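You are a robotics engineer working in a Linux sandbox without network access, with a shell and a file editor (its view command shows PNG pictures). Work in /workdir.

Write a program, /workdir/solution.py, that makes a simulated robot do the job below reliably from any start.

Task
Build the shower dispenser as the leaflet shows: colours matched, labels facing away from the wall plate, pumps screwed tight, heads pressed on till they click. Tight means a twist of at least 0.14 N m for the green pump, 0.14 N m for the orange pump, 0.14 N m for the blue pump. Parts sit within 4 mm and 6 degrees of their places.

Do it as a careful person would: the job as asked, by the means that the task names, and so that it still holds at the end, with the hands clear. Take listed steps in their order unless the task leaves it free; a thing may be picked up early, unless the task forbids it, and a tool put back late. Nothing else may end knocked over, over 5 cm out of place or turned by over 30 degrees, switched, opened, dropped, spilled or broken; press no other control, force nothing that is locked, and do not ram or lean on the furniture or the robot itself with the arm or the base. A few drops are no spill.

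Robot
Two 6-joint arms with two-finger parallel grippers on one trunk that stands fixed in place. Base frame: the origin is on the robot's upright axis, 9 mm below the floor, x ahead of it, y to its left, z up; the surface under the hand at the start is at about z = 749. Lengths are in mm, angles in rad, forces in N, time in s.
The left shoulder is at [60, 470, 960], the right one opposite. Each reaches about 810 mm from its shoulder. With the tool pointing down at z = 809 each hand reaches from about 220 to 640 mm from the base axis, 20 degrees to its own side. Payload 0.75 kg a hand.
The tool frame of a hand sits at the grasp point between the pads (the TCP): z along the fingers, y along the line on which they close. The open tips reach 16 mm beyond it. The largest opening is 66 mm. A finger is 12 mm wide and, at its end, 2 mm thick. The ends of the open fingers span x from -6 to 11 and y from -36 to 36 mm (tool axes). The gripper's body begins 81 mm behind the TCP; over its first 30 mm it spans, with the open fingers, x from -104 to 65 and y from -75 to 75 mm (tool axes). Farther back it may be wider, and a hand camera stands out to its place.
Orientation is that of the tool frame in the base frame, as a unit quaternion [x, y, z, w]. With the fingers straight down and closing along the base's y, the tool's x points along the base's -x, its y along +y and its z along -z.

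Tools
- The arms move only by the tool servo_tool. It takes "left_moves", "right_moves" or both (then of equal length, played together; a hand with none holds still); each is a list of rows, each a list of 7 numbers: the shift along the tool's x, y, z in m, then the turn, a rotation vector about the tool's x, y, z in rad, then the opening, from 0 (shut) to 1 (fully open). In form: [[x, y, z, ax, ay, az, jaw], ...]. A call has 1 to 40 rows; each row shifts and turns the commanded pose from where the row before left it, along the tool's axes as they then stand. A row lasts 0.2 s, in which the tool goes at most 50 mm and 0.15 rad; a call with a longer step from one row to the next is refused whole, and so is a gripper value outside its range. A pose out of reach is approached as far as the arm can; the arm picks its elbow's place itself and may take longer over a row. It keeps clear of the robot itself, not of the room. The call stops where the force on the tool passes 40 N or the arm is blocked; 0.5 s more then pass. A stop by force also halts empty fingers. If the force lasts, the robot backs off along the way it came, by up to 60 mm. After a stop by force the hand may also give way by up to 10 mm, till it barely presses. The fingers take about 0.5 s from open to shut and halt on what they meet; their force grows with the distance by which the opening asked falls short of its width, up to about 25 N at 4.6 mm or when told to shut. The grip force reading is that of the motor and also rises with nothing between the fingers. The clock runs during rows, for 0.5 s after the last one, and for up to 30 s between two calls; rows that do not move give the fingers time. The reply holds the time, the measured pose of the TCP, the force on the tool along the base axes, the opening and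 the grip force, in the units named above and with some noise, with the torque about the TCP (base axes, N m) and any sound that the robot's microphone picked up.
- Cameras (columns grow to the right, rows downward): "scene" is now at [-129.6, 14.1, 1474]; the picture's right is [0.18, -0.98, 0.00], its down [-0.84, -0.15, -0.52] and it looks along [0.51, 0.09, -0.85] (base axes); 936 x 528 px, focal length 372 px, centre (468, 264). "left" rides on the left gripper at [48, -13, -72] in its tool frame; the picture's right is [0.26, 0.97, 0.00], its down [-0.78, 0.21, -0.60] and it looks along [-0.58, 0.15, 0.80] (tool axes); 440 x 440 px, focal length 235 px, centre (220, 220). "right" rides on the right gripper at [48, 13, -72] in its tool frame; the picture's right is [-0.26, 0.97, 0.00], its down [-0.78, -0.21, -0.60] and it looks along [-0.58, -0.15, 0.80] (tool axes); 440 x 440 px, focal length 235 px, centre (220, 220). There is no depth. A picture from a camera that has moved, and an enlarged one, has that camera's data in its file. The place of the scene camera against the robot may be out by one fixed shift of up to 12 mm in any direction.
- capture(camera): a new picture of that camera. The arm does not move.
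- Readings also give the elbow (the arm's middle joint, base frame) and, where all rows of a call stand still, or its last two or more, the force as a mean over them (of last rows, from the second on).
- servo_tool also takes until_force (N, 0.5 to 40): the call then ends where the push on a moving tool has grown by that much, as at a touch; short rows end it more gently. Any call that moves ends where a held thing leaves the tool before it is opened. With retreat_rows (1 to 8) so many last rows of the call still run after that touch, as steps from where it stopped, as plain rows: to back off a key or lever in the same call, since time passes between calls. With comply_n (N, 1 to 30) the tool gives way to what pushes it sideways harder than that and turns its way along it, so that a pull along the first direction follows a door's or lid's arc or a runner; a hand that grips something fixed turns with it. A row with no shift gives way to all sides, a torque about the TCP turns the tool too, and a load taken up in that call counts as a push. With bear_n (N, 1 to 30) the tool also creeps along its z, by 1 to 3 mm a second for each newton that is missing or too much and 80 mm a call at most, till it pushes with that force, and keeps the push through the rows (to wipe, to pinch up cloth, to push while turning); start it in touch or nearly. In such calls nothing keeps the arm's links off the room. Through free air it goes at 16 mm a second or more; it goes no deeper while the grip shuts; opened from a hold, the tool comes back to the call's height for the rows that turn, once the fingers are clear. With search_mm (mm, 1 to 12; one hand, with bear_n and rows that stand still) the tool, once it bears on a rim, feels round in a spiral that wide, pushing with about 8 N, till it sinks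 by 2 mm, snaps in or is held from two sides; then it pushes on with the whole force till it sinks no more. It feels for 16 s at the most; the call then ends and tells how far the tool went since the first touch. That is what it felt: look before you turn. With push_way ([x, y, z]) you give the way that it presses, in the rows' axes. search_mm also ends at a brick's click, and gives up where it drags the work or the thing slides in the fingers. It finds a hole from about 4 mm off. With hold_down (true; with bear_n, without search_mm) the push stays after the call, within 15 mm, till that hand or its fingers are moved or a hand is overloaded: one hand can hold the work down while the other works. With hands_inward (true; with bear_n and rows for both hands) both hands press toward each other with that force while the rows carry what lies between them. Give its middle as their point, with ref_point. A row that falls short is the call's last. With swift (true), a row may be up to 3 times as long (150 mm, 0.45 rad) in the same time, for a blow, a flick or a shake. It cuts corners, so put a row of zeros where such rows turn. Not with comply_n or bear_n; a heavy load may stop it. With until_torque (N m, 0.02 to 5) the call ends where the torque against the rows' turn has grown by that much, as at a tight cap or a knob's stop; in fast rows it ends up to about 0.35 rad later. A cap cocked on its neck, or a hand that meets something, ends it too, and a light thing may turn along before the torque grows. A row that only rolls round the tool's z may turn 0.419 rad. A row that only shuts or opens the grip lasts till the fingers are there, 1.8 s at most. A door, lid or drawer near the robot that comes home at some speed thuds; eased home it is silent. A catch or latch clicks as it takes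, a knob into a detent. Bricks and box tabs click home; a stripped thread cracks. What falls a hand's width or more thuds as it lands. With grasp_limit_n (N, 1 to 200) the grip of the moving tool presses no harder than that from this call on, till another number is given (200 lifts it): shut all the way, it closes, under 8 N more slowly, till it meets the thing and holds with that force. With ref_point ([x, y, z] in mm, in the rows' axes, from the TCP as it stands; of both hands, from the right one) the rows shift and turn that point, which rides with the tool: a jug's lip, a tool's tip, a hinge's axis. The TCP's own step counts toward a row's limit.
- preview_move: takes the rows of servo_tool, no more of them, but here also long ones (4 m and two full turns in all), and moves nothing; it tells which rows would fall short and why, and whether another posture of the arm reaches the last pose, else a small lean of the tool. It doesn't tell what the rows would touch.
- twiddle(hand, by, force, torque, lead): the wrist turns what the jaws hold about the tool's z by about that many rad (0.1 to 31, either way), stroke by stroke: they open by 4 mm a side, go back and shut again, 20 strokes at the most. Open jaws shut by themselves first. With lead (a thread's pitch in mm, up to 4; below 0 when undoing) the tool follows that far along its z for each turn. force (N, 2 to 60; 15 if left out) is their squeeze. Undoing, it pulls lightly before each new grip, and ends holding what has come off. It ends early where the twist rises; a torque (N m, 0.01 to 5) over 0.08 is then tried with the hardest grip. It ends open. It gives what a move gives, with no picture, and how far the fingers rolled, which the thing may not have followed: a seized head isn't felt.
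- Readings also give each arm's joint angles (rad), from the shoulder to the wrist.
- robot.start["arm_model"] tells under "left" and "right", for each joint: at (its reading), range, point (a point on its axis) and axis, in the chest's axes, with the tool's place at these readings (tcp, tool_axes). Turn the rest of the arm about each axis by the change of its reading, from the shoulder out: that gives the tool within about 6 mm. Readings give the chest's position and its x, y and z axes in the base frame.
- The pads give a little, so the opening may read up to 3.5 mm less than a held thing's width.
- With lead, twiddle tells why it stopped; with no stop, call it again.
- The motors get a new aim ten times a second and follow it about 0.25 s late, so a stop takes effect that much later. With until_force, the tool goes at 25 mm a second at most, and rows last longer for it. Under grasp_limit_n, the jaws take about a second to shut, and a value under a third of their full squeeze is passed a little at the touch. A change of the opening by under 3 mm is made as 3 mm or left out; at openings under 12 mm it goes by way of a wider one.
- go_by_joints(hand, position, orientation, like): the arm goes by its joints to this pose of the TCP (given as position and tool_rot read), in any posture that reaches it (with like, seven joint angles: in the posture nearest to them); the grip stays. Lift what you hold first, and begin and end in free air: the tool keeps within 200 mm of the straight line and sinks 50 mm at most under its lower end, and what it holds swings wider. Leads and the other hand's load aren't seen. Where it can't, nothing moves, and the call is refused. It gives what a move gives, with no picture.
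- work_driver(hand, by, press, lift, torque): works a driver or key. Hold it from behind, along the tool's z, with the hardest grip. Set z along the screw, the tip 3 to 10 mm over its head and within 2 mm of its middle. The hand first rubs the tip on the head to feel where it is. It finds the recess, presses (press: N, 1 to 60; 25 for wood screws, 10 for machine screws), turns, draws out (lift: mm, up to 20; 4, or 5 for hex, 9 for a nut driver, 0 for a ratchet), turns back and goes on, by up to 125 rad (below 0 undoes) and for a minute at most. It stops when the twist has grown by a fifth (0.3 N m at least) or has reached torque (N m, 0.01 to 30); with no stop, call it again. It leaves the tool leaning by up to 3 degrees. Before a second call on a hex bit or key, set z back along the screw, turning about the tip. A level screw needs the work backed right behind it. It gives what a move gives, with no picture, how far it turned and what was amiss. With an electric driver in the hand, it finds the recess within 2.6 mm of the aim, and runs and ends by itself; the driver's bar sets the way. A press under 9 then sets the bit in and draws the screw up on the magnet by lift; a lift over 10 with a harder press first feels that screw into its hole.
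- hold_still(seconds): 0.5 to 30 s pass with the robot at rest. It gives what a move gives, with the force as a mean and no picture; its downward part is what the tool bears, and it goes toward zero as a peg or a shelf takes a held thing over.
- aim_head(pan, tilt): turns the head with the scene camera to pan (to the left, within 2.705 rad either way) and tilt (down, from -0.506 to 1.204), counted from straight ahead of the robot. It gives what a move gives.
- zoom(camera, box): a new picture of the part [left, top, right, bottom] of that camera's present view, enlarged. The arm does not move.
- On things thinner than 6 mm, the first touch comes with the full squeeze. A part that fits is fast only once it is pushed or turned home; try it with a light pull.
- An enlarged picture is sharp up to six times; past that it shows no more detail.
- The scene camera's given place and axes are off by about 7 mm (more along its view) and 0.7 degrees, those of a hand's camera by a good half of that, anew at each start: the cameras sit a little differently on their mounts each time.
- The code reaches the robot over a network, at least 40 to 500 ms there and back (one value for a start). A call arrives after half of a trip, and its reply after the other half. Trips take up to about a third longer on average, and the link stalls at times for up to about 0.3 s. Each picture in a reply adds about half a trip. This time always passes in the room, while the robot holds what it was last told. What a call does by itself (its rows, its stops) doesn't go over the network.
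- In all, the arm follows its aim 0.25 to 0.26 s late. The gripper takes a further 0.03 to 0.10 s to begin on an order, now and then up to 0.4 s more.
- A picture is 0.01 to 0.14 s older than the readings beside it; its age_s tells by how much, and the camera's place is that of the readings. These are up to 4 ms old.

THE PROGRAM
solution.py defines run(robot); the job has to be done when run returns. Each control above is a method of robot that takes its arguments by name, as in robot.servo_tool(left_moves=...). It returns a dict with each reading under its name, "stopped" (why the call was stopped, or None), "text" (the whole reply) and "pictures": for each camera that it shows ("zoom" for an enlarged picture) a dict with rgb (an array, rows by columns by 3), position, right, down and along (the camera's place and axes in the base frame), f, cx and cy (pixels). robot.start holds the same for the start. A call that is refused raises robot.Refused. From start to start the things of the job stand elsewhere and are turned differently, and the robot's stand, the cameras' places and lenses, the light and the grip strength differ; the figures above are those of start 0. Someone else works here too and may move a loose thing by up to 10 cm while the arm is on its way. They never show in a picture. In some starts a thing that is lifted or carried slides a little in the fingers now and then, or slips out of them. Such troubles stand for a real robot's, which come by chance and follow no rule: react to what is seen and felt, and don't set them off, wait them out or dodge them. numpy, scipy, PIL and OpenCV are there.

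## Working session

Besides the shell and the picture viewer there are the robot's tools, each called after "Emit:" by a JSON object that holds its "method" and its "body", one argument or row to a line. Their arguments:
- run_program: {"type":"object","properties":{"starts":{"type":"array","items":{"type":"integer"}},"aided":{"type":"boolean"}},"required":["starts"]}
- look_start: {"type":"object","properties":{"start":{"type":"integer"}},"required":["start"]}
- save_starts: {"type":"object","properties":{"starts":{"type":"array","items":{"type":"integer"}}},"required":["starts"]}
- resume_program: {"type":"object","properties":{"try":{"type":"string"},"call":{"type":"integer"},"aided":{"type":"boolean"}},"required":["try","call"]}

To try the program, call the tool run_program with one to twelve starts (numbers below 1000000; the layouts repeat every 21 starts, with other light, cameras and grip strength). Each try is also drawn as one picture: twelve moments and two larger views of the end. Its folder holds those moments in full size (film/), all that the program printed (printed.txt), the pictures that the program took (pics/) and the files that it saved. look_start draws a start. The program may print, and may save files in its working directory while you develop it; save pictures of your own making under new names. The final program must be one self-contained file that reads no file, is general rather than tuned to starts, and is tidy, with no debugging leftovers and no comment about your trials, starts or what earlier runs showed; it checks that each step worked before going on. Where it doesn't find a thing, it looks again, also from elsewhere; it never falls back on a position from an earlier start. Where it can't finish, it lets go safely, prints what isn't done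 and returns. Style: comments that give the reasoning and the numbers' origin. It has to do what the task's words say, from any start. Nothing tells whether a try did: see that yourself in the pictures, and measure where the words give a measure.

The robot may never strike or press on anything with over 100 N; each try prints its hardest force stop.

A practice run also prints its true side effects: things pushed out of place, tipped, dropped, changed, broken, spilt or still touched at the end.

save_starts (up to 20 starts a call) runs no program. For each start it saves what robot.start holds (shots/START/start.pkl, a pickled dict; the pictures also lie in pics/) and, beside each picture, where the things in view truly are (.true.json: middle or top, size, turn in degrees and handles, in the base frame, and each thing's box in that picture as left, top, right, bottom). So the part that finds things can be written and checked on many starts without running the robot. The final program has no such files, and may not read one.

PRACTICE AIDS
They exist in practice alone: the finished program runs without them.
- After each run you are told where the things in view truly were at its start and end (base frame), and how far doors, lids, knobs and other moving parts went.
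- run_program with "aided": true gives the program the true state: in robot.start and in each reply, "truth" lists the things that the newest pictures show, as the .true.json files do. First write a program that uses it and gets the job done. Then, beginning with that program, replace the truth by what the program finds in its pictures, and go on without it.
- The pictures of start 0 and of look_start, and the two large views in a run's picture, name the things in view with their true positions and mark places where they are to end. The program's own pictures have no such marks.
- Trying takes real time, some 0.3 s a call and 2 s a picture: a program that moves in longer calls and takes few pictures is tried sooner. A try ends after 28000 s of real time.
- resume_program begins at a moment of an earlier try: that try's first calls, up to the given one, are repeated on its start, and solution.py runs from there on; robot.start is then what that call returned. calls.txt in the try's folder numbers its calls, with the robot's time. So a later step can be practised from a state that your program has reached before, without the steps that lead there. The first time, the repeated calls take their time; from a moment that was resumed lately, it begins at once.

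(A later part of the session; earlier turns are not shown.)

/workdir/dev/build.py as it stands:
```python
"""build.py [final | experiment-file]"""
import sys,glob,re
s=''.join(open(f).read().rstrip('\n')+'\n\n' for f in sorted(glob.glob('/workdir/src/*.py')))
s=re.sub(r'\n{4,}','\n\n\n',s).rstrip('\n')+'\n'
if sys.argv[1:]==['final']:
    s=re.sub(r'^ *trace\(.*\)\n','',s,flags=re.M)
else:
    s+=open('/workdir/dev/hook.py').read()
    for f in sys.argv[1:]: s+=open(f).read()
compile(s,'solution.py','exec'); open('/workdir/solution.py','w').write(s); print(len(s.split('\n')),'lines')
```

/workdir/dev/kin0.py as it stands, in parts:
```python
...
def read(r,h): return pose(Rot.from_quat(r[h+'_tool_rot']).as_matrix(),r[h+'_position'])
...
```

```bash
cd /workdir && python3 dev/build.py && wc -l solution.py src/*.py && python3 -c "import ast;ast.parse(open('solution.py').read())" && ls runs | tail -12
```

```text
2809 lines
  2808 solution.py
    21 src/00_head.py
    96 src/10_geometry.py
   242 src/20_shapes.py
   295 src/30_vision.py
    61 src/40_kinematics.py
   155 src/50_world.py
    74 src/55_parts.py
   315 src/60_sight.py
   174 src/65_arm.py
   101 src/70_room.py
   232 src/75_grasps.py
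   165 src/78_scout.py
   264 src/80_handler.py
   509 src/90_job.py
  5512 total
055_start56
055_start57
056_start51
056_start56
056_start58
056_start59
056_start60
056_start61
056_start63
056_start64
056_start65
056_start66
```

```bash
cd /workdir && cat src/90_job.py
```

```text
# ---------------------------------------------------------------------------------------------
# The job
# ---------------------------------------------------------------------------------------------

# How each kind of part goes on, in heights above a bottle's bottom, as measured on built-up parts.
#   seat:   where it comes to rest by its own weight
#   rim:    the edge that it has to get past
#   levels: those of its own sections that can catch on that edge, in the order in which they meet it
#   slack:  how far off the middle it may be there
#   lever:  how far from its middle it can hang on that edge
#   drop:   how far above its seat it is let go, so that the fingertips touch nothing
Fitting = collections.namedtuple("Fitting", "seat rim levels slack lever drop")
PUMP_HOME, PITCH = 129.2, 3.0  # a pump screws down from its seat to here, in three turns
FITTINGS = {"bottle": Fitting(0, LIP - FLOOR, [LIP - WALL_TOP, 0], 1.2, 12, 0),  # it passes the wall plate first
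            "plate": Fitting(102.5, MOUTH, [PLATE_UNDERSIDE], 0.7, 75, 0.5),
            "collar": Fitting(119.5, MOUTH, [0], 0.7, 12, 4.5),
            "pump": Fitting(138, MOUTH, [TUBE_END, -21, 0], 1, 12, 1),
            "head": Fitting(PUMP_HOME + STEM_TOP - 4, PUMP_HOME + STEM_TOP, [0], 0.7, 0, 0)}
POCKET_PLAY = np.array([0.4, 0.4, 0.05, 0.005, 0.005, 0.015])
SEATED = np.array([0.7, 0.7, 0.4, 0.008, 0.008, FREE])  # the play of a part that is seen to sit
ASKEW = np.radians(20)  # a held part that leans this far has been levered round, and no stirring gets it in
CAP_GRIP = 20.5  # height of the TCP above a cap's lower rim, at which the tips stay clear of the collar
# The twist to screw to (N m): the task's 0.14, the wrist's friction of 0.03, and twice the reading's noise.
TIGHT = 0.25
STEADYING = 7.0  # the push (N) that keeps the dispenser from turning along; by its weight it barely holds 0.14 N m
SPOUT_SLACK = np.radians(2.5)  # under half of the task's 6 degrees
FINISHED_SHAPE = block_shape((-118, -34, 0), (118, 32, 165), TABLE)


class Necks:
    """The frame, level with the bottles' bottoms, that best fits their three mouths as they lean in the pockets."""

    def __init__(self, bottles):
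        self.bottles = bottles

    @property
    def pose(self):
        mouths = np.array([carry(bottle.pose, (0, 0, MOUTH)) for bottle in self.bottles])
        along = turn("z", np.arctan2(*(mouths[2] - mouths[0])[1::-1]))
        misses = mouths @ along[:3, :3] - [(x, 0, MOUTH) for x in STATION.values()]
        return along @ shift(*(misses.min(0) + misses.max(0)) / 2)


class Builder(Handler):
    """The steps of the leaflet. Each can be begun anew after a setback."""

    def __init__(self, robot):
        super().__init__(robot)
        self.offered, self.seated = set(), set()  # the parts that have been above their places, and that sit in them
        self.site = self.destinations[self.bracket] = Place(self.table, np.eye(4))
        for (kind, material), part in self.parts.items():
            if fitting := FITTINGS.get(kind):
                seat = shift(STATION.get(material, 0), POCKET_Y, FLOOR + fitting.seat)
                self.destinations[part] = Place(self.site, seat, fitting.rim - fitting.seat - fitting.levels[0] + 5)

    def steps(self):
        def each(task, action):
            return [(task.format(name), functools.partial(action, colour)) for colour, name in COLOURS.items()]

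        return [("find the parts", self.take_stock), ("get at the parts", self.free_parts),
                ("stand the bracket within reach", self.place_bracket),
                *each("put the {} bottle in", self.fit_bottle), ("put the neck plate on", self.fit_plate),
                *each("put the {} collar on", self.fit_collar), *each("put the {} pump in", self.fit_pump),
                *each("screw the {} pump tight", self.screw_pump), *each("press the {} head on", self.fit_head)]

    def persist(self, task, action):
        """Tries a step until it works. After each setback it empties the hands and looks everything
        over, since the map may be out of date. Returns whether it worked."""
        troubles = Setback, self.sight.robot.Refused, ValueError  # the last comes of a picture with nothing in it
        for _ in range(9):
            try:
                action()
                trace("stage", self, task)
                return True
            except troubles as trouble:
                print(f"Trying to {task}: {trouble}")
                trace("setback", self, trouble)
            for arm in 2 * self.arms:
                with contextlib.suppress(*troubles):
                    if arm.held:
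                        self.free_hand(arm)
            with contextlib.suppress(*troubles):
                self.survey()
        return False

    def take_stock(self):
        self.survey()
        for arm in self.arms[::-1]:
            self.calibrate(arm)
        for part in self.parts.values():
            # What stays hidden now is looked for again when its turn comes, with fewer things on the table.
            with contextlib.suppress(Setback):
                if not part.known:
                    self.search(part)
                if part.kind == "bottle":
                    self.check_label(part)

    def can_take(self, part, items):
        return Planner(self.room, part, None, grasps_for(part)).least_cost(Place(part, np.eye(4)), items) < 6

    def hemmed_in(self):
        """The small parts that are hard to take, even when all that can be taken is out of the way."""
        left = [part for part in self.sight.loose() if part.kind in ("collar", "pump", "head")]
        while True:
            gone = set(self.sight.loose()) - set(left)
            free = [part for part in left if self.can_take(part, self.room.items(part, *gone))]
            if not free:
                return left
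            left = [part for part in left if part not in free]

    def free_parts(self):
        """Pushes hemmed-in parts into the open while the bottles are still loose to do it with."""
        for part in self.hemmed_in():
            self.examine(part)
        for _ in range(6):
            if not any(self.push_free(part) for part in self.hemmed_in()):
                break

    def choose_site(self):
        """Settles where the bracket is to stand. One hand has to point straight down over every pocket,
        to screw and to press; the other should reach there too, and few things should have to make way."""
        bracket, table = self.bracket, self.table.pose
        poses = level_poses(np.arange(280, 560, 20), np.arange(-440, 441, 20), full_circle(24))
        pockets = carry_each(poses, np.array([(x, 0, 0) for x in STATION.values()]))
        radii = np.array([np.linalg.norm((pockets - arm.model.shoulder[:3, 3])[..., :2], axis=-1) for arm in self.arms])
        keep = (radii.max(2).min(0) < 510) & (radii.min((0, 2)) > 300)
        poses, costs = poses[keep], np.maximum(radii.max((0, 2)) - 700, 0)[keep] / 35
        outline = carry_each(table @ poses, grid(np.linspace(-118, 118, 9), (-32, 0, 32), (10,)))
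        fixed = self.room.items(*self.sight.loose())
        keep = (clearance(fixed, outline, 70) > 0) & (self.sight.inside_rim(outline).min(1) > 55)
        poses, costs, outline = poses[keep], costs[keep], outline[keep]
        for part in self.clearable(bracket):
            crowding = 1 / (1 + np.exp(clearance([part.item], outline, 55 if part.kind == "plate" else 40) / 6))
            costs += crowding * (RELAY_COST if self.can_take(part, self.room.items(part)) else 2 * CLEARING_COST)
        planner = Planner(self.room, bracket, self.site, grasps_for(bracket))
        taking = planner.costs(Place(bracket, np.eye(4)), fixed).min(1)
        putting = np.array([[reach_costs(arm, bracket, table @ poses @ tool, LIFT) for tool in planner.tools] for arm in self.arms])
        costs += np.minimum((taking[..., None] + putting).min((0, 1)), taking.min() + putting.min((0, 1)) + CLEARING_COST)
        # The way there may need a change of hands, for which the table has no room.
        while np.isfinite(costs.min()):
            self.site.local = poses[costs.argmin()]
            trace("say", "SITE", costs.min(), poses[costs.argmin()][:2, 3], np.degrees(heading(poses[costs.argmin()])))
            planner.items = self.room.items(bracket, *filter(self.crowds_site, self.clearable(bracket)))
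            with contextlib.suppress(Setback):
                planner.cheapest(taking)
                return
            costs[np.linalg.norm((poses - self.site.local)[:, :2, (0, 3)] * (50, 1), axis=(1, 2)) < 110] = np.inf
        raise Setback("there is no place to take the bracket to")

    def crowds_site(self, part):
        """Whether the part lies where the dispenser will stand, or so close that no hand will get at it."""
        finished = FINISHED_SHAPE, self.site.pose
        if clearance([finished], carry(part.pose, part.shape.skin), 30 if part.kind == "bottle" else 15) < 0:
            return True
        fixed = self.room.items(self.bracket, *self.sight.loose())
        return part.kind != "bottle" and self.can_take(part, fixed) and not self.can_take(part, [*fixed, finished])

    def place_bracket(self):
        bracket = self.bracket
        bracket.movable, self.room.reserved = True, []
        if bracket in self.lost or not bracket.known:
            self.search(bracket)
        self.choose_site()
        self.room.reserved = [(bracket, (FINISHED_SHAPE, self.site.pose))]
        for part in self.clearable(bracket):
            if self.crowds_site(part):
                self.put_aside(part)
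        self.set_down(*self.bring(bracket, self.site))
        bracket.movable = False

    def shaken(self):
        """Tells the map that the dispenser was touched, so that its parts may have shifted within their play."""
        self.kalman.loosen(self.bracket, 0.2 * TOUCHED)
        for part in self.sight.known():
            if part.holder is self.bracket:
                self.kalman.loosen(part, POCKET_PLAY)

    def look_ahead(self, arm, holder):
        """Sees how the load sits in the fingers, and that the part that is to take it is still there."""
        verdicts = self.check_grip(arm, [holder])
        if verdicts[holder] is False and not any(verdicts[other] for other in verdicts if other.footing is self.bracket):
            raise Setback(f"the {holder.name} is not where it was")

    def look_from_beside(self, arm, place, entry, holder):
        """A small part hides the rim below it, which has its own colour, so the hand steps back to see both."""
        rim, hover, part = shift(z=entry) @ place.pose, self.above(arm, place, entry + 20), arm.held

        def drawback(tool):
            eye = inverse(tool @ arm.camera.local)
            rays = unit(carry(eye @ rim, 5 * CUBE))
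            hidden = cast_scene([(part.shape, eye @ tool @ part.local)], rays)[0] < FAR
            return hidden.mean() + rays[:, 1].mean() + FAR * ~within_range(arm.model.solve(tool))

        beside = min((shift(40 * np.cos(a), 40 * np.sin(a)) @ hover for a in full_circle(24)), key=drawback)
        arm.move([limited(arm.model.solve(tool)) for tool in (hover, beside)], 2 * SLOW)
        self.look_ahead(arm, holder)
        self.check_grip(arm, close_on=np.vstack([part.surroundings(4), carry(rim, 20 * CUBE - (0, 0, 20))]))
        arm.move([limited(arm.model.solve(self.above(arm, place, entry + height))) for height in (20, 10)], SLOW)

    def dip(self, arm, place, level, nudge, enough):
        """Lines the held part up just above the rim and bears down lightly. Returns whether it went deep enough.

        Friction holds a part on the rim's chamfer, so one that stays up is stirred, with the wrist
        taking back what the push has swung it aside.
        """
        part = arm.held
        fitting = FITTINGS[part.kind]
        entry, point = fitting.rim - fitting.seat - level, carry(part.local, (0, 0, level))
        poised = nudge @ self.above(arm, place, entry + 3)
        if not within_range(arm.model.solve(poised)) or lean(part.pose) > ASKEW:
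            raise Setback(f"the {part.name} has turned too far in the fingers")
        home_in(arm, poised, fitting.slack, point)
        tool = nudge @ self.above(arm, place, entry - 7)
        q = arm.nearest(tool, point)
        arm.move([q], CREEP, touching=True)
        self.shaken()
        for radius in (0, 1.5, 3):
            if radius:
                back = np.clip(carry(tool, point) - carry(part.pose, (0, 0, level)), -2.5, 2.5)[:2]
                q = q + arm.nearest(shift(*back) @ arm.model.pose, point, wrist_only=True) - arm.q
                arm.stir(q, radius)
            if fitting.lever:
                self.check_grip(arm, parts=[part])
            depth = entry + place.pose[2, 3] - part.pose[2, 3] - lean(part.pose) * fitting.lever
            trace("say", "STIR" if radius else "FEED", part.name, part.pose[:3, 3] - place.pose[:3, 3] - (0, 0, entry), np.degrees(lean(part.pose)).round(1), "depth %.1f" % depth, level, "elbow %.2f" % arm.q[2])
            if depth > enough or lean(part.pose) > ASKEW:
                break
        return depth > enough

    def feed(self, arm, place, level, holder):
        """Lowers the held part until its section at this level is past the rim. The arm lands about as far
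        off as the parts have play, so it may have to hop up and dip again."""
        part = arm.held
        entry = FITTINGS[part.kind].rim - FITTINGS[part.kind].seat - level
        for hop in range(7):
            small = part.kind in ("collar", "head")
            arm.move(arm.line_to(self.above(arm, place, entry + (16 if small else 10))), SLOW)
            if hop and part.kind == "head":
                # A head that is on after all clings to its stem, and has now lifted the pump with it.
                if self.sight.follow(arm.camera, self.sight.picture(arm.camera), holder, [STILL]) is False:
                    return
            if small:
                self.look_from_beside(arm, place, entry, holder)
            else:
                self.look_ahead(arm, holder)
            # An arm that meets the rim slides away from its shoulder, so it aims a little short. Its give there
            # reads as up to 2.5 mm of depth, and a head goes on by only 4 mm. With each miss it gets likelier
            # that the map itself is off, so the aim spirals outwards and less depth will do.
            inward = unit((arm.model.shoulder - place.pose)[:3, 3] * (1, 1, 0))
            nudge = shift(*0.7 * inward + 0.3 * hop * carry(turn("z", 2.4 * (hop - 1)), inward))
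            if self.dip(arm, place, level, nudge, 3 - 0.15 * hop):
                return
        raise Setback(f"the {part.name} does not go in")

    def inspect(self, part, arm=None, shunned=()):
        """Whether a part of the dispenser is seen where the map has it, by this hand or else from other sides."""
        eyes = list(shunned)
        while len(eyes) < 3:
            if eyes or not arm:
                arm = self.view(carry(part.pose, part.shape.skin), 140 + part.shape.reach, eyes)
            eyes.append(arm.camera.pose[:3, 3])
            if self.look(arm, [part])[1][part] or self.look(arm, [part], part.surroundings(12))[1][part]:
                return True
        return False

    def lies_on_plate(self, part):
        """Looks for a part that may have fallen onto the neck plate, where it can lean on the necks any way up."""
        height, eyes = self.plate.pose[2, 3] + PLATE_TOP - self.table.pose[2, 3], []
        rests = [shift(z=height) @ resting(part.shape, turn("y", tilt) @ turn("z", spin))
                 for tilt in np.linspace(0, np.pi, 7) for spin in full_circle(int(1 + 11 * np.sin(tilt)))]
        for _ in range(2):
            arm = self.view(carry(self.plate.pose, grid(np.arange(-100, 101, 25), (-25, 25), [PLATE_TOP + 10])), 180, eyes)
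            eyes.append(arm.camera.pose[:3, 3])
            if (self.sight.find(arm.camera, self.look(arm)[0], part, rests)
                    and self.sight.find(arm.camera, self.sight.picture(arm.camera, part.surroundings(25)), part, rests)):
                self.kalman.reset(part, self.plate, inverse(self.plate.pose) @ part.pose, [3, 3, 3, 0.1, 0.1, 0.1])
                if self.inspect(part, shunned=eyes[-1:]):
                    return True
        return False

    def sits_near(self, part, holder, place, arm=None):
        """Whether the part is seen at its place, stuck on the way there, or fallen beside it.
        If so, it rides on the dispenser in the map."""
        def seen_at(height, sigma, hand=None):
            self.kalman.reset(part, holder, inverse(holder.pose) @ shift(z=height) @ place.pose, sigma)
            return self.inspect(part, hand)

        last = part.pose
        if (seen_at(0, [1.5, 1.5, 2, 0.03, 0.03, 0.08], arm) or seen_at(min(place.travel, 30) / 2, [4, 4, 10, 0.15, 0.15, 0.2])
                or self.plate in self.seated and part.kind != "pump" and self.lies_on_plate(part)):
            self.lost.discard(part)
            return True
        self.kalman.reset(part, None, last, MOVED)
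        self.lost.add(part)
        return False

    def fit(self, part, holder, base, local):
        """Puts a part on at a pose in the base's frame, and sees that it sits there."""
        fitting, place = FITTINGS[part.kind], Place(base, local, self.destinations[part].travel)
        # A part that left the fingers right above its place may have fallen into it.
        if not (part in self.lost & self.offered and self.sits_near(part, holder, place)):
            arm, place = self.bring(part, place)
            self.offered.add(part)
            self.look_ahead(arm, holder)
            with venture(arm):
                for level in fitting.levels:
                    self.feed(arm, place, level, holder)
                if part.pose[2, 3] > place.pose[2, 3] + fitting.drop + 1:
                    arm.move(arm.line_to(self.above(arm, place, fitting.drop)), CREEP, touching=True)
            trace("say", "DOWN", part.pose[:3, 3] - place.pose[:3, 3])
            self.release(arm)
            self.lost.add(part)
            self.shaken()
            withdraw(arm)
            if not self.sits_near(part, holder, place, arm):
                raise Setback(f"the {part.name} is not at its place")
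        miss = inverse(place.pose) @ part.pose
        trace("say", "RESULT", part.name, to_twist(miss) * (1, 1, 1, 57, 57, 57))
        if abs(miss[:3, 3]).max() > 4 or lean(miss) > np.radians(8):
            raise Setback(f"the {part.name} does not sit right")
        self.kalman.pin(part, holder, inverse(holder.pose) @ place.pose, SEATED)
        self.seated.add(part)

    def check_label(self, bottle):
        """Whether a bottle is white in front or plain behind. If two views deny it, it is turned round in the map."""
        # Points just under the surface count as hidden in a glancing view, which could not tell the faces apart.
        spots, eyes, denials = grid(np.linspace(-14, 14, 5), (-21.7, 21.7), np.linspace(72, 98, 4)), [], 0
        while denials < 2 and len(eyes) < 4:
            arm = self.view(carry(bottle.pose, spots), 180, eyes)
            picture, points = self.look(arm)[0], carry(bottle.pose, spots)
            eyes.append(arm.camera.pose[:3, 3])
            shown = picture.label_at(picture.pixels(carry(inverse(arm.camera.pose), points)))
            fitting = ((shown == bottle.material) == (spots[:, 1] > 0))[(shown != BLACK) & self.sight.unhidden(eyes[-1], points)]
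            trace("say", "LABEL", len(fitting), fitting.sum())
            if len(fitting) > 5 and fitting.mean() > 0.5:
                return True
            denials += len(fitting) > 5
        if denials:
            self.kalman.reframe(bottle, turn("z", np.pi))
        return not denials

    def fit_bottle(self, colour):
        bottle = self.parts["bottle", colour]
        if not any(part.holder is self.bracket for part in self.sight.known()):
            self.survey()
            if np.linalg.norm(to_twist(inverse(self.site.pose) @ self.bracket.pose) * np.repeat((1, 75), 3)) > 30:
                self.place_bracket()
        self.fit(bottle, self.bracket, self.bracket, self.destinations[bottle].local)
        if not self.check_label(bottle):
            raise Setback(f"the label of the {bottle.name} faces the wall plate")

    def fit_plate(self):
        necks = Necks([self.parts["bottle", colour] for colour in COLOURS])
        self.fit(self.plate, self.bracket, necks, shift(z=FITTINGS["plate"].seat))

    def fit_collar(self, colour):
        bottle = self.parts["bottle", colour]
        self.fit(self.parts["collar", colour], bottle, bottle, shift(z=FITTINGS["collar"].seat))

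    def fit_pump(self, colour):
        bottle = self.parts["bottle", colour]
        self.fit(self.parts["pump", colour], bottle, bottle, shift(z=FITTINGS["pump"].seat))

    def from_above(self, part, headings):
        """The arm and the attitude, among these headings, that best point straight down over a part."""
        attitudes = np.array([turn("z", a) @ turn("y", np.pi) for a in headings])
        q = np.array([arm.model.solve(shift(*carry(part.pose, (0, 0, 30))) @ attitudes) for arm in self.arms])
        number, choice = np.unravel_index((strain(q) + FAR * ~within_range(q)).argmin(), q.shape[:2])
        return self.arms[number], attitudes[choice]

    def wound_back(self, arm, pump):
        """The tool's pose on the pump's cap, with the wrist rolled anticlockwise nearly to its stop."""
        cap = shift(*carry(pump.pose, (0, 0, CAP_GRIP)))
        tools = np.array([cap @ turn("z", a) @ turn("y", np.pi) for a in full_circle(72)])
        return tools[abs(arm.model.solve(tools)[:, 5] + arm.side * 2.85).argmin()]

    @staticmethod
    def tighten(arm):
        """Turns on in small steps, bearing down ever harder. Returns the twist reached, as a mean of three readings."""
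        q = arm.q
        for step in range(1, 10):
            twists = []
            for _ in range(3):
                arm.play([q + arm.side * 0.04 * step * np.eye(6)[5]] * 2, touching=True, pushes=STEADYING + step)
                twists.append(arm.twist)
            trace("say", "TWIST", *np.round(twists, 2))
            if np.mean(twists) > TIGHT:
                break
        return np.mean(twists)

    def screw_pump(self, colour):
        """Screws a pump down in strokes of nearly a turn, until the twist rises with its cap on the collar."""
        pump, stroke = self.parts["pump", colour], 5.7
        arm = self.from_above(pump, full_circle(4))[0]
        arm.jaw = 48
        self.travel(arm, arm.model.solve(shift(z=50) @ self.wound_back(arm, pump)))
        if self.look(arm, [pump])[1][pump] is False and not self.inspect(pump):
            raise Setback(f"the {pump.name} is not where it was")
        with venture(arm):
            for _ in range(6):
                tool = self.wound_back(arm, pump)
                arm.move([arm.model.solve(shift(z=22) @ tool)], FAST)
                settle(arm, tool, 0.9, (0, 0, 10))
                arm.set_jaw(0)
                if arm.opening < 29:
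                    raise Setback(f"the fingers missed the {pump.name}")
                end = arm.nearest(shift(z=-PITCH * stroke / (2 * np.pi)) @ arm.model.pose, (0, 0, 10))
                end[5] = arm.q[5] + arm.side * stroke
                resisted = arm.play(np.linspace(arm.q, end, MOST_ROWS + 1)[1:], touching=True, until_torque=0.1,
                                    pushes=np.minimum(2.5 * np.arange(MOST_ROWS) + 2, STEADYING))
                twist = self.tighten(arm) if resisted or arm.twist > 0.15 else 0
                arm.play([arm.q], touching=True)
                arm.set_jaw(48)
                arm.move(arm.line_to(shift(z=25) @ arm.model.pose), SLOW)
                self.shaken()
                self.kalman.loosen(self.bracket, 0.1 * np.eye(6)[5], pump.pivot)
                self.kalman.loosen(pump, [0.2, 0.2, 3, 0.005, 0.005, 0])
                verdicts = self.look(arm, [pump], parts=[self.plate, *(self.parts["pump", c] for c in COLOURS)])[1]
                if not any(verdicts[part] for part in verdicts if part is not pump):
                    raise Setback("the dispenser has turned along")
                trace("say", "SCREW", pump.name, pump.local[:3, 3], resisted and resisted[:20], "%.2f" % twist)
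                if twist > TIGHT and pump.local[2, 3] < PUMP_HOME + 2.5:
                    self.kalman.pin(pump, pump.holder, shift(z=PUMP_HOME) @ turn("z", heading(pump.local)), SEATED)
                    return withdraw(arm)
        raise Setback(f"the {pump.name} does not get tight")

    def spout_error(self, head):
        """How far the spout is turned from facing straight away from the wall plate."""
        return heading(inverse(self.bracket.pose) @ head.pose)

    def look_down_on(self, head):
        """Brings a hand, pointing straight down, to above a head, and sees how that is turned."""
        arm, attitude = self.from_above(head, heading(head.pose) + np.pi * np.array([-0.5, 0.5]))
        arm.jaw = 50
        self.travel(arm, arm.model.solve(shift(*carry(head.pose, (0, 0, 60))) @ attitude))
        self.look(arm, [head])
        if not self.look(arm, close_on=head.surroundings(15))[1][head] and not self.inspect(head):
            self.kalman.hand_over(head, None)
            self.lost.add(head)
            self.seated.discard(head)
            raise Setback(f"the {head.name} is not on its pump")
        trace("say", "SPOUT", head.name, "%.1f" % np.degrees(self.spout_error(head)), head.local[:3, 3])
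        return arm, attitude

    def turn_spout(self, arm, attitude, head):
        """Turns a head that sits loosely on its stem; once it has clicked, it is locked to the pump."""
        error, arm.jaw = self.spout_error(head), 36
        with venture(arm):
            settle(arm, shift(*carry(head.pose, (0, 0, TIP_REACH + 4))) @ attitude, 0.8, (0, 0, 10))
            arm.set_jaw(0)
            arm.move([arm.q + arm.side * error * np.eye(6)[5]], CREEP, touching=True)
            arm.set_jaw(36)
        arm.move(arm.line_to(shift(z=40) @ arm.model.pose), SLOW)
        head.local = head.local @ turn("z", -error)
        self.kalman.loosen(head, [0.1, 0.1, 0.5, 0.005, 0.005, 0.08])
        self.shaken()

    def press(self, arm, attitude, head):
        """Presses on a head with the nearly shut fingertips, harder and harder, until its click is heard."""
        tool = shift(*carry(head.pose, (0, 0, HEAD_TOP))) @ attitude @ shift(*-TIPS)
        arm.set_jaw(6)
        with venture(arm):
            settle(arm, shift(z=3) @ tool, 1)
            arm.move([arm.nearest(shift(z=-1) @ tool, TIPS)], CREEP, touching=True)
        tool = shift(*carry(arm.model.pose, TIPS) - carry(tool, TIPS)) @ tool
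        for push in range(4, 38, 3):
            # The wrist takes back what the big joints give sideways, which would tip the dispenser over.
            level = shift(z=arm.model.pose[2, 3] - tool[2, 3]) @ tool
            q = np.r_[arm.model.solve(level)[:3], arm.nearest(level, TIPS, wrist_only=True)[3:]]
            stopped = arm.play([q] * 2, touching=True, pushes=(push - 1.5, push))
            clicked = re.search("heard.*(snap|click)", arm.reply["text"])
            trace("say", "PRESS", push, carry(arm.model.pose, TIPS) - carry(tool, TIPS), arm.reply[arm.name + "_ft_force"])
            if clicked or stopped or np.linalg.norm((carry(arm.model.pose, TIPS) - carry(tool, TIPS))[:2]) > 7:
                break
        if not stopped:
            arm.play([q] * 3, touching=True, pushes=(0.6 * push, 0.3 * push, 1))
        arm.move(arm.line_to(shift(z=25) @ tool), SLOW)
        self.kalman.loosen(head, [0.1, 0.1, 4, 0.005, 0.005, 0.03])
        self.shaken()
        return clicked

    def fit_head(self, colour):
        head, pump = self.parts["head", colour], self.parts["pump", colour]
        if head not in self.seated:
            facing_out = turn("z", heading(inverse(pump.pose) @ self.bracket.pose))
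            self.fit(head, pump, pump, shift(z=FITTINGS["head"].seat - PUMP_HOME) @ facing_out)
        for _ in range(4):
            arm, attitude = self.look_down_on(head)
            if abs(self.spout_error(head)) < SPOUT_SLACK:
                break
            self.turn_spout(arm, attitude, head)
        else:
            raise Setback(f"the spout of the {head.name} does not come round")
        if not self.press(arm, attitude, head):
            raise Setback(f"the {head.name} has not clicked")
        self.look_down_on(head)
        if abs(self.spout_error(head)) > np.radians(6):  # turning it back now would loosen the pump
            print(f"Not done: the {head.name} has clicked on with its spout askew.")


def run(robot):
    builder = Builder(robot)
    steps = builder.steps()
    while steps and builder.persist(*steps[0]):
        del steps[0]
    for arm in builder.arms:
        builder.persist(f"take the {arm.name} hand away", functools.partial(builder.park, arm))
    print("Not done: " + ", ".join(task for task, _ in steps) if steps else "The dispenser is built.")
```

Emit:
{"method": "run_program", "body": {
  "starts": [60,63,67,68,69,70,71,72,73,74]
}}

```text
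start 60: the program ran to its end; ended at 1870 s after 920 calls; force stops 0; side effects: none; picture: runs/061_start60/film.png
truly, at the start (base frame, mm): dispenser bracket middle [423.0, -58.0, 776.0], turned -107.0 degrees; shampoo bottle middle [329.0, 83.0, 813.0], turned -73.0 degrees; green collar middle [595.0, -18.0, 745.0], turned -96.0 degrees; conditioner bottle middle [628.0, 296.0, 813.0], turned 107.0 degrees; orange collar middle [591.0, 62.0, 745.0], turned 20.0 degrees; body wash bottle middle [433.0, 145.0, 813.0], turned 163.0 degrees; blue collar middle [526.0, 143.0, 745.0], turned -122.0 degrees; neck plate middle [307.0, -107.0, 749.0], turned -96.0 degrees; green pump middle [458.0, -574.0, 752.0], turned 141.0 degrees; green pump head middle [354.0, -275.0, 750.0], turned 78.0 degrees; orange pump middle [475.0, -119.0, 753.0], turned -131.0 degrees; orange pump head middle [287.0, -273.0, 750.0], turned 95.0 degrees; blue pump middle [499.0, -200.0, 753.0], turned 17.0 degrees; blue pump head middle [481.0, -387.0, 750.0], turned -112.0 degrees; dispenser leaflet middle [745.0, -177.0, 873.0], turned -104.0 degrees
truly, at the end (base frame, mm): dispenser bracket middle [441.0, 305.0, 776.0], turned 149.0 degrees; shampoo bottle middle [507.0, 267.0, 817.0], turned 148.0 degrees; green collar middle [507.0, 268.0, 868.0], turned -164.0 degrees; conditioner bottle middle [442.0, 306.0, 817.0], turned 148.0 degrees; orange collar middle [442.0, 307.0, 868.0], turned -91.0 degrees; body wash bottle middle [378.0, 345.0, 817.0], turned 148.0 degrees; blue collar middle [378.0, 345.0, 868.0], turned 49.0 degrees; neck plate middle [442.0, 307.0, 856.0], turned -31.0 degrees; green pump middle [507.0, 267.0, 838.0], turned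 -112.0 degrees; green pump head middle [513.0, 277.0, 913.0], turned 148.0 degrees; orange pump middle [442.0, 306.0, 838.0], turned 56.0 degrees; orange pump head middle [448.0, 316.0, 913.0], turned 149.0 degrees; blue pump middle [378.0, 345.0, 838.0], turned 99.0 degrees; blue pump head middle [384.0, 355.0, 913.0], turned 149.0 degrees
Trying to put the orange pump in: the orange pump does not go in
The dispenser is built.

start 63: the program ran to its end; ended at 1594 s after 868 calls; force stops 2, the hardest at 40 N; side effects: none; picture: runs/061_start63/film.png
truly, at the start (base frame, mm): dispenser bracket middle [515.0, -7.0, 771.0], turned -80.0 degrees; shampoo bottle middle [685.0, 141.0, 809.0], turned 9.0 degrees; green collar middle [552.0, 234.0, 741.0], turned -119.0 degrees; conditioner bottle middle [571.0, 320.0, 809.0], turned 148.0 degrees; orange collar middle [597.0, 469.0, 741.0], turned 156.0 degrees; body wash bottle middle [668.0, 48.0, 809.0], turned -71.0 degrees; blue collar middle [669.0, 235.0, 741.0], turned -38.0 degrees; neck plate middle [371.0, 111.0, 744.0], turned -93.0 degrees; green pump middle [314.0, -308.0, 748.0], turned -169.0 degrees; green pump head middle [418.0, -371.0, 745.0], turned -121.0 degrees; orange pump middle [412.0, -75.0, 748.0], turned -7.0 degrees; orange pump head middle [374.0, -294.0, 745.0], turned 128.0 degrees; blue pump middle [526.0, -221.0, 748.0], turned 177.0 degrees; blue pump head middle [354.0, -144.0, 745.0], turned 150.0 degrees
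truly, at the end (base frame, mm): dispenser bracket middle [387.0, 135.0, 771.0], turned -106.0 degrees; shampoo bottle middle [405.0, 209.0, 813.0], turned -106.0 degrees; green collar middle [405.0, 209.0, 864.0], turned 165.0 degrees; conditioner bottle middle [384.0, 136.0, 813.0], turned -105.0 degrees; orange collar middle [384.0, 135.0, 864.0], turned -179.0 degrees; body wash bottle middle [364.0, 63.0, 813.0], turned -105.0 degrees; blue collar middle [364.0, 64.0, 864.0], turned -118.0 degrees; neck plate middle [384.0, 136.0, 851.0], turned -106.0 degrees; green pump middle [405.0, 209.0, 833.0], turned 81.0 degrees; green pump head middle [394.0, 212.0, 909.0], turned -104.0 degrees; orange pump middle [384.0, 136.0, 833.0], turned -112.0 degrees; orange pump head middle [373.0, 139.0, 909.0], turned -105.0 degrees; blue pump middle [364.0, 63.0, 833.0], turned -82.0 degrees; blue pump head middle [353.0, 66.0, 909.0], turned -106.0 degrees
Trying to press the orange head on: the right arm was stopped: stopped in row 3 (right hand): the force on the tool passed its limit at 40 N (the readings are from after the stop); the commanded pose is now the measured one
The dispenser is built.

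start 67: the program ran to its end; ended at 1309 s after 783 calls; force stops 0; side effects: none; picture: runs/061_start67/film.png
truly, at the start (base frame, mm): dispenser bracket middle [475.0, -60.0, 781.0], turned 1.0 degrees; shampoo bottle middle [317.0, 155.0, 819.0], turned -155.0 degrees; green collar middle [505.0, -179.0, 751.0], turned -7.0 degrees; conditioner bottle middle [406.0, 153.0, 819.0], turned 103.0 degrees; orange collar middle [566.0, 38.0, 751.0], turned -86.0 degrees; body wash bottle middle [372.0, 57.0, 819.0], turned -108.0 degrees; blue collar middle [493.0, 267.0, 751.0], turned 118.0 degrees; neck plate middle [367.0, -225.0, 754.0], turned -129.0 degrees; green pump middle [411.0, -592.0, 758.0], turned -169.0 degrees; green pump head middle [323.0, -520.0, 755.0], turned 158.0 degrees; orange pump middle [511.0, -194.0, 760.0], turned -27.0 degrees; orange pump head middle [566.0, -404.0, 755.0], turned 65.0 degrees; blue pump middle [320.0, -536.0, 767.0], turned -69.0 degrees; blue pump head middle [501.0, -245.0, 755.0], turned 112.0 degrees; dispenser leaflet middle [737.0, -159.0, 879.0], turned -88.0 degrees
truly, at the end (base frame, mm): dispenser bracket middle [317.0, -139.0, 781.0], turned -90.0 degrees; shampoo bottle middle [316.0, -64.0, 823.0], turned -91.0 degrees; green collar middle [316.0, -65.0, 874.0], turned 33.0 degrees; conditioner bottle middle [315.0, -138.0, 823.0], turned -91.0 degrees; orange collar middle [315.0, -139.0, 874.0], turned -116.0 degrees; body wash bottle middle [313.0, -215.0, 823.0], turned -91.0 degrees; blue collar middle [313.0, -214.0, 874.0], turned 126.0 degrees; neck plate middle [315.0, -139.0, 861.0], turned -91.0 degrees; green pump middle [316.0, -64.0, 843.0],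 turned -58.0 degrees; green pump head middle [304.0, -64.0, 919.0], turned -90.0 degrees; orange pump middle [315.0, -138.0, 843.0], turned -3.0 degrees; orange pump head middle [304.0, -138.0, 919.0], turned -90.0 degrees; blue pump middle [313.0, -215.0, 843.0], turned -27.0 degrees; blue pump head middle [302.0, -215.0, 919.0], turned -90.0 degrees
The dispenser is built.

start 68: the program ran to its end; ended at 1241 s after 764 calls; force stops 0; side effects: none; picture: runs/061_start68/film.png
truly, at the start (base frame, mm): dispenser bracket middle [400.0, 127.0, 775.0], turned 148.0 degrees; shampoo bottle middle [582.0, 125.0, 813.0], turned 141.0 degrees; green collar middle [598.0, 265.0, 745.0], turned -168.0 degrees; conditioner bottle middle [569.0, 468.0, 813.0], turned -14.0 degrees; orange collar middle [309.0, 450.0, 745.0], turned -38.0 degrees; body wash bottle middle [387.0, 565.0, 813.0], turned -153.0 degrees; blue collar middle [388.0, 306.0, 745.0], turned 55.0 degrees; neck plate middle [420.0, -124.0, 748.0], turned 10.0 degrees; green pump middle [538.0, -438.0, 752.0], turned 157.0 degrees; green pump head middle [417.0, -381.0, 749.0], turned 25.0 degrees; orange pump middle [383.0, -166.0, 759.0], turned -112.0 degrees; orange pump head middle [360.0, -16.0, 749.0], turned 97.0 degrees; blue pump middle [483.0, -402.0, 753.0], turned 126.0 degrees; blue pump head middle [554.0, -336.0, 749.0], turned 120.0 degrees
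truly, at the end (base frame, mm): dispenser bracket middle [380.0, 181.0, 775.0], turned 150.0 degrees; shampoo bottle middle [447.0, 145.0, 817.0], turned 149.0 degrees; green collar middle [447.0, 145.0, 868.0], turned 165.0 degrees; conditioner bottle middle [381.0, 182.0, 817.0], turned 149.0 degrees; orange collar middle [381.0, 182.0, 868.0], turned -140.0 degrees; body wash bottle middle [316.0, 220.0, 817.0], turned 149.0 degrees; blue collar middle [317.0, 220.0, 868.0], turned -18.0 degrees; neck plate middle [381.0, 183.0, 855.0], turned -30.0 degrees; green pump middle [447.0, 145.0, 838.0], turned -79.0 degrees; green pump head middle [453.0, 155.0, 913.0], turned 149.0 degrees; orange pump middle [381.0, 182.0, 837.0], turned 41.0 degrees; orange pump head middle [387.0, 192.0, 913.0], turned 150.0 degrees; blue pump middle [316.0, 220.0, 838.0], turned -109.0 degrees; blue pump head middle [322.0, 229.0, 913.0], turned 148.0 degrees
The dispenser is built.

start 69: the program ran to its end; ended at 1565 s after 907 calls; force stops 0; side effects: none; picture: runs/061_start69/film.png
truly, at the start (base frame, mm): dispenser bracket middle [381.0, -89.0, 770.0], turned 84.0 degrees; shampoo bottle middle [568.0, 443.0, 808.0], turned 81.0 degrees; green collar middle [344.0, 302.0, 740.0], turned -141.0 degrees; conditioner bottle middle [249.0, 367.0, 808.0], turned -113.0 degrees; orange collar middle [519.0, 199.0, 740.0], turned 139.0 degrees; body wash bottle middle [488.0, 102.0, 808.0], turned 176.0 degrees; blue collar middle [476.0, -25.0, 740.0], turned 174.0 degrees; neck plate middle [241.0, 124.0, 743.0], turned 85.0 degrees; green pump middle [293.0, -125.0, 747.0], turned 137.0 degrees; green pump head middle [335.0, -275.0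, 744.0], turned 13.0 degrees; orange pump middle [408.0, -414.0, 747.0], turned -47.0 degrees; orange pump head middle [357.0, -412.0, 744.0], turned 91.0 degrees; blue pump middle [582.0, -288.0, 748.0], turned 157.0 degrees; blue pump head middle [331.0, 117.0, 744.0], turned 95.0 degrees; dispenser leaflet middle [742.0, 79.0, 868.0], turned -102.0 degrees
truly, at the end (base frame, mm): dispenser bracket middle [476.0, 363.0, 770.0], turned -30.0 degrees; shampoo bottle middle [409.0, 399.0, 812.0], turned -30.0 degrees; green collar middle [410.0, 399.0, 863.0], turned -129.0 degrees; conditioner bottle middle [475.0, 362.0, 812.0], turned -31.0 degrees; orange collar middle [475.0, 361.0, 863.0], turned 116.0 degrees; body wash bottle middle [539.0, 324.0, 812.0], turned -32.0 degrees; blue collar middle [540.0, 324.0, 863.0], turned 116.0 degrees; neck plate middle [475.0, 361.0, 850.0], turned 150.0 degrees; green pump middle [409.0, 399.0, 833.0], turned -85.0 degrees; green pump head middle [403.0, 389.0, 908.0], turned -29.0 degrees; orange pump middle [475.0, 362.0, 832.0], turned -176.0 degrees; orange pump head middle [469.0, 352.0, 908.0], turned -31.0 degrees; blue pump middle [539.0, 324.0, 833.0], turned -119.0 degrees; blue pump head middle [533.0, 314.0, 908.0], turned -31.0 degrees
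Trying to put the green bottle in: the bracket is not where it was
The dispenser is built.

start 70: the program ran to its end; ended at 1900 s after 845 calls; force stops 0; side effects: none; picture: runs/061_start70/film.png
truly, at the start (base frame, mm): dispenser bracket middle [500.0, 5.0, 778.0], turned -89.0 degrees; shampoo bottle middle [557.0, 211.0, 815.0], turned -53.0 degrees; green collar middle [473.0, 179.0, 747.0], turned -14.0 degrees; conditioner bottle middle [532.0, 323.0, 815.0], turned 104.0 degrees; orange collar middle [661.0, 389.0, 747.0], turned 8.0 degrees; body wash bottle middle [633.0, -37.0, 815.0], turned -90.0 degrees; blue collar middle [403.0, 296.0, 747.0], turned 107.0 degrees; neck plate middle [357.0, 99.0, 751.0], turned 91.0 degrees; green pump middle [627.0, -320.0, 755.0], turned -133.0 degrees; green pump head middle [415.0, -290.0, 752.0], turned 45.0 degrees; orange pump middle [354.0, -333.0, 755.0], turned 1.0 degrees; orange pump head middle [310.0, -98.0, 752.0], turned 162.0 degrees; blue pump middle [315.0, -19.0, 754.0], turned -147.0 degrees; blue pump head middle [631.0, -148.0, 752.0], turned 14.0 degrees
truly, at the end (base frame, mm): dispenser bracket middle [321.0, 115.0, 778.0], turned -91.0 degrees; shampoo bottle middle [321.0, 190.0, 819.0], turned -92.0 degrees; green collar middle [321.0, 190.0, 871.0], turned -56.0 degrees; conditioner bottle middle [320.0, 115.0, 819.0], turned -93.0 degrees; orange collar middle [319.0, 115.0, 870.0], turned -117.0 degrees; body wash bottle middle [318.0, 40.0, 819.0], turned -92.0 degrees; blue collar middle [318.0, 39.0, 870.0], turned 134.0 degrees; neck plate middle [320.0, 115.0, 858.0], turned 89.0 degrees; green pump middle [321.0, 190.0, 840.0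], turned -107.0 degrees; green pump head middle [309.0, 190.0, 915.0], turned -90.0 degrees; orange pump middle [320.0, 115.0, 840.0], turned -122.0 degrees; orange pump head middle [308.0, 115.0, 915.0], turned -91.0 degrees; blue pump middle [318.0, 40.0, 840.0], turned 177.0 degrees; blue pump head middle [306.0, 40.0, 915.0], turned -90.0 degrees
The dispenser is built.

start 71: the program ran to its end; ended at 1430 s after 891 calls; force stops 0; side effects: none; picture: runs/061_start71/film.png
truly, at the start (base frame, mm): dispenser bracket middle [631.0, -201.0, 781.0], turned 104.0 degrees; shampoo bottle middle [671.0, 116.0, 818.0], turned -6.0 degrees; green collar middle [490.0, 19.0, 750.0], turned -20.0 degrees; conditioner bottle middle [419.0, 107.0, 818.0], turned -8.0 degrees; orange collar middle [496.0, 217.0, 750.0], turned -57.0 degrees; body wash bottle middle [636.0, -29.0, 818.0], turned -165.0 degrees; blue collar middle [724.0, 267.0, 750.0], turned -7.0 degrees; neck plate middle [412.0, -130.0, 754.0], turned 113.0 degrees; green pump middle [274.0, -566.0, 757.0], turned -147.0 degrees; green pump head middle [611.0, -396.0, 755.0], turned -99.0 degrees; orange pump middle [404.0, -374.0, 758.0], turned -58.0 degrees; orange pump head middle [468.0, -662.0, 755.0], turned -32.0 degrees; blue pump middle [463.0, -496.0, 758.0], turned -175.0 degrees
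truly, at the end (base frame, mm): dispenser bracket middle [455.0, -192.0, 781.0], turned 115.0 degrees; shampoo bottle middle [488.0, -258.0, 822.0], turned 115.0 degrees; green collar middle [487.0, -258.0, 873.0], turned -107.0 degrees; conditioner bottle middle [456.0, -191.0, 822.0], turned 115.0 degrees; orange collar middle [456.0, -191.0, 873.0], turned -98.0 degrees; body wash bottle middle [424.0, -123.0, 822.0], turned 114.0 degrees; blue collar middle [424.0, -122.0, 873.0], turned -73.0 degrees; neck plate middle [456.0, -190.0, 861.0], turned -65.0 degrees; green pump middle [488.0, -258.0, 843.0], turned -118.0 degrees; green pump head middle [499.0, -254.0, 918.0], turned 113.0 degrees; orange pump middle [456.0, -191.0, 843.0], turned -102.0 degrees; orange pump head middle [467.0, -186.0, 918.0], turned 115.0 degrees; blue pump middle [424.0, -123.0, 843.0], turned -100.0 degrees; blue pump head middle [435.0, -118.0, 919.0], turned 115.0 degrees
Trying to put the green bottle in: the green bottle is not at its place
The dispenser is built.

start 72: the program ran to its end; ended at 1236 s after 736 calls; force stops 0; side effects: none; picture: runs/061_start72/film.png
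truly, at the start (base frame, mm): dispenser bracket middle [551.0, 82.0, 767.0], turned 180.0 degrees; shampoo bottle middle [608.0, 496.0, 804.0], turned 97.0 degrees; green collar middle [434.0, 155.0, 736.0], turned -160.0 degrees; conditioner bottle middle [380.0, 426.0, 804.0], turned 124.0 degrees; orange collar middle [652.0, 247.0, 736.0], turned -30.0 degrees; body wash bottle middle [565.0, 283.0, 804.0], turned -1.0 degrees; blue collar middle [603.0, 348.0, 736.0], turned 4.0 degrees; neck plate middle [333.0, 225.0, 740.0], turned 95.0 degrees; green pump middle [500.0, -466.0, 744.0], turned 29.0 degrees; green pump head middle [487.0, -111.0, 741.0], turned -25.0 degrees; orange pump middle [326.0, -68.0, 744.0], turned -156.0 degrees; orange pump head middle [357.0, -410.0, 741.0], turned -38.0 degrees; blue pump middle [350.0, -293.0, 743.0], turned 177.0 degrees; blue pump head middle [470.0, -316.0, 741.0], turned -16.0 degrees
truly, at the end (base frame, mm): dispenser bracket middle [354.0, 143.0, 767.0], turned 90.0 degrees; shampoo bottle middle [355.0, 68.0, 808.0], turned 90.0 degrees; green collar middle [356.0, 68.0, 859.0], turned -48.0 degrees; conditioner bottle middle [357.0, 144.0, 808.0], turned 90.0 degrees; orange collar middle [357.0, 144.0, 859.0], turned 117.0 degrees; body wash bottle middle [357.0, 218.0, 808.0], turned 90.0 degrees; blue collar middle [357.0, 218.0, 859.0], turned -54.0 degrees; neck plate middle [357.0, 143.0, 847.0], turned 90.0 degrees; green pump middle [355.0, 68.0, 829.0], turned -58.0 degrees; green pump head middle [367.0, 67.0, 905.0], turned 88.0 degrees; orange pump middle [357.0, 144.0, 829.0], turned -158.0 degrees; orange pump head middle [368.0, 144.0, 904.0], turned 92.0 degrees; blue pump middle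 [357.0, 218.0, 829.0], turned 79.0 degrees; blue pump head middle [368.0, 218.0, 904.0], turned 90.0 degrees
The dispenser is built.

start 73: the program ran to its end; ended at 1485 s after 906 calls; force stops 0; side effects: none; picture: runs/061_start73/film.png
truly, at the start (base frame, mm): dispenser bracket middle [521.0, -9.0, 776.0], turned 95.0 degrees; shampoo bottle middle [400.0, 151.0, 813.0], turned -11.0 degrees; green collar middle [317.0, 305.0, 745.0], turned 167.0 degrees; conditioner bottle middle [349.0, 54.0, 813.0], turned 67.0 degrees; orange collar middle [574.0, 252.0, 745.0], turned -3.0 degrees; body wash bottle middle [428.0, -76.0, 813.0], turned 161.0 degrees; blue collar middle [445.0, 238.0, 745.0], turned 145.0 degrees; neck plate middle [328.0, -253.0, 749.0], turned -172.0 degrees; green pump middle [386.0, -411.0, 752.0], turned 162.0 degrees; green pump head middle [295.0, -367.0, 750.0], turned 145.0 degrees; orange pump middle [306.0, -542.0, 753.0], turned -81.0 degrees; orange pump head middle [422.0, -595.0, 750.0], turned -94.0 degrees; blue pump middle [590.0, -264.0, 752.0], turned 127.0 degrees
truly, at the end (base frame, mm): dispenser bracket middle [296.0, -158.0, 776.0], turned -90.0 degrees; shampoo bottle middle [295.0, -83.0, 817.0], turned -92.0 degrees; green collar middle [295.0, -83.0, 868.0], turned -73.0 degrees; conditioner bottle middle [295.0, -158.0, 817.0], turned -92.0 degrees; orange collar middle [294.0, -158.0, 868.0], turned -170.0 degrees; body wash bottle middle [293.0, -233.0, 817.0], turned -92.0 degrees; blue collar middle [293.0, -233.0, 868.0], turned 162.0 degrees; neck plate middle [294.0, -158.0, 856.0], turned -91.0 degrees; green pump middle [295.0, -83.0, 838.0], turned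 -21.0 degrees; green pump head middle [284.0, -83.0, 913.0], turned -90.0 degrees; orange pump middle [295.0, -158.0, 838.0], turned -63.0 degrees; orange pump head middle [283.0, -158.0, 913.0], turned -91.0 degrees; blue pump middle [293.0, -233.0, 838.0], turned 178.0 degrees; blue pump head middle [282.0, -233.0, 913.0], turned -89.0 degrees
Trying to stand the bracket within reach: the bracket has slipped
Trying to put the orange collar on: the orange collar has turned too far in the fingers
The dispenser is built.

start 74: the program ran to its end; ended at 1319 s after 775 calls; force stops 0; side effects: none; picture: runs/061_start74/film.png
truly, at the start (base frame, mm): dispenser bracket middle [462.0, 3.0, 768.0], turned 166.0 degrees; shampoo bottle middle [575.0, 156.0, 805.0], turned 62.0 degrees; green collar middle [449.0, 405.0, 737.0], turned -26.0 degrees; conditioner bottle middle [620.0, 275.0, 805.0], turned -9.0 degrees; orange collar middle [450.0, 280.0, 737.0], turned -116.0 degrees; body wash bottle middle [397.0, 189.0, 805.0], turned -67.0 degrees; blue collar middle [342.0, 282.0, 737.0], turned -44.0 degrees; neck plate middle [276.0, 30.0, 741.0], turned -96.0 degrees; green pump middle [553.0, -484.0, 744.0], turned -141.0 degrees; green pump head middle [418.0, -479.0, 742.0], turned 164.0 degrees; orange pump middle [391.0, -222.0, 744.0], turned 139.0 degrees; orange pump head middle [444.0, -229.0, 742.0], turned -86.0 degrees; blue pump middle [358.0, -229.0, 744.0], turned 118.0 degrees; blue pump head middle [567.0, -134.0, 742.0], turned 18.0 degrees
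truly, at the end (base frame, mm): dispenser bracket middle [358.0, 103.0, 768.0], turned 60.0 degrees; shampoo bottle middle [322.0, 37.0, 809.0], turned 59.0 degrees; green collar middle [323.0, 38.0, 860.0], turned 44.0 degrees; conditioner bottle middle [359.0, 103.0, 809.0], turned 60.0 degrees; orange collar middle [360.0, 103.0, 860.0], turned 88.0 degrees; body wash bottle middle [397.0, 167.0, 809.0], turned 59.0 degrees; blue collar middle [397.0, 168.0, 860.0], turned -58.0 degrees; neck plate middle [359.0, 102.0, 848.0], turned -120.0 degrees; green pump middle [322.0, 37.0, 830.0], turned -39.0 degrees; green pump head middle [332.0, 31.0, 905.0], turned 60.0 degrees; orange pump middle [359.0, 103.0, 830.0], turned -161.0 degrees; orange pump head middle [370.0, 98.0, 906.0], turned 62.0 degrees; blue pump middle [397.0, 167.0, 830.0], turned 99.0 degrees; blue pump head middle [406.0, 161.0, 905.0], turned 58.0 degrees
The dispenser is built.
```

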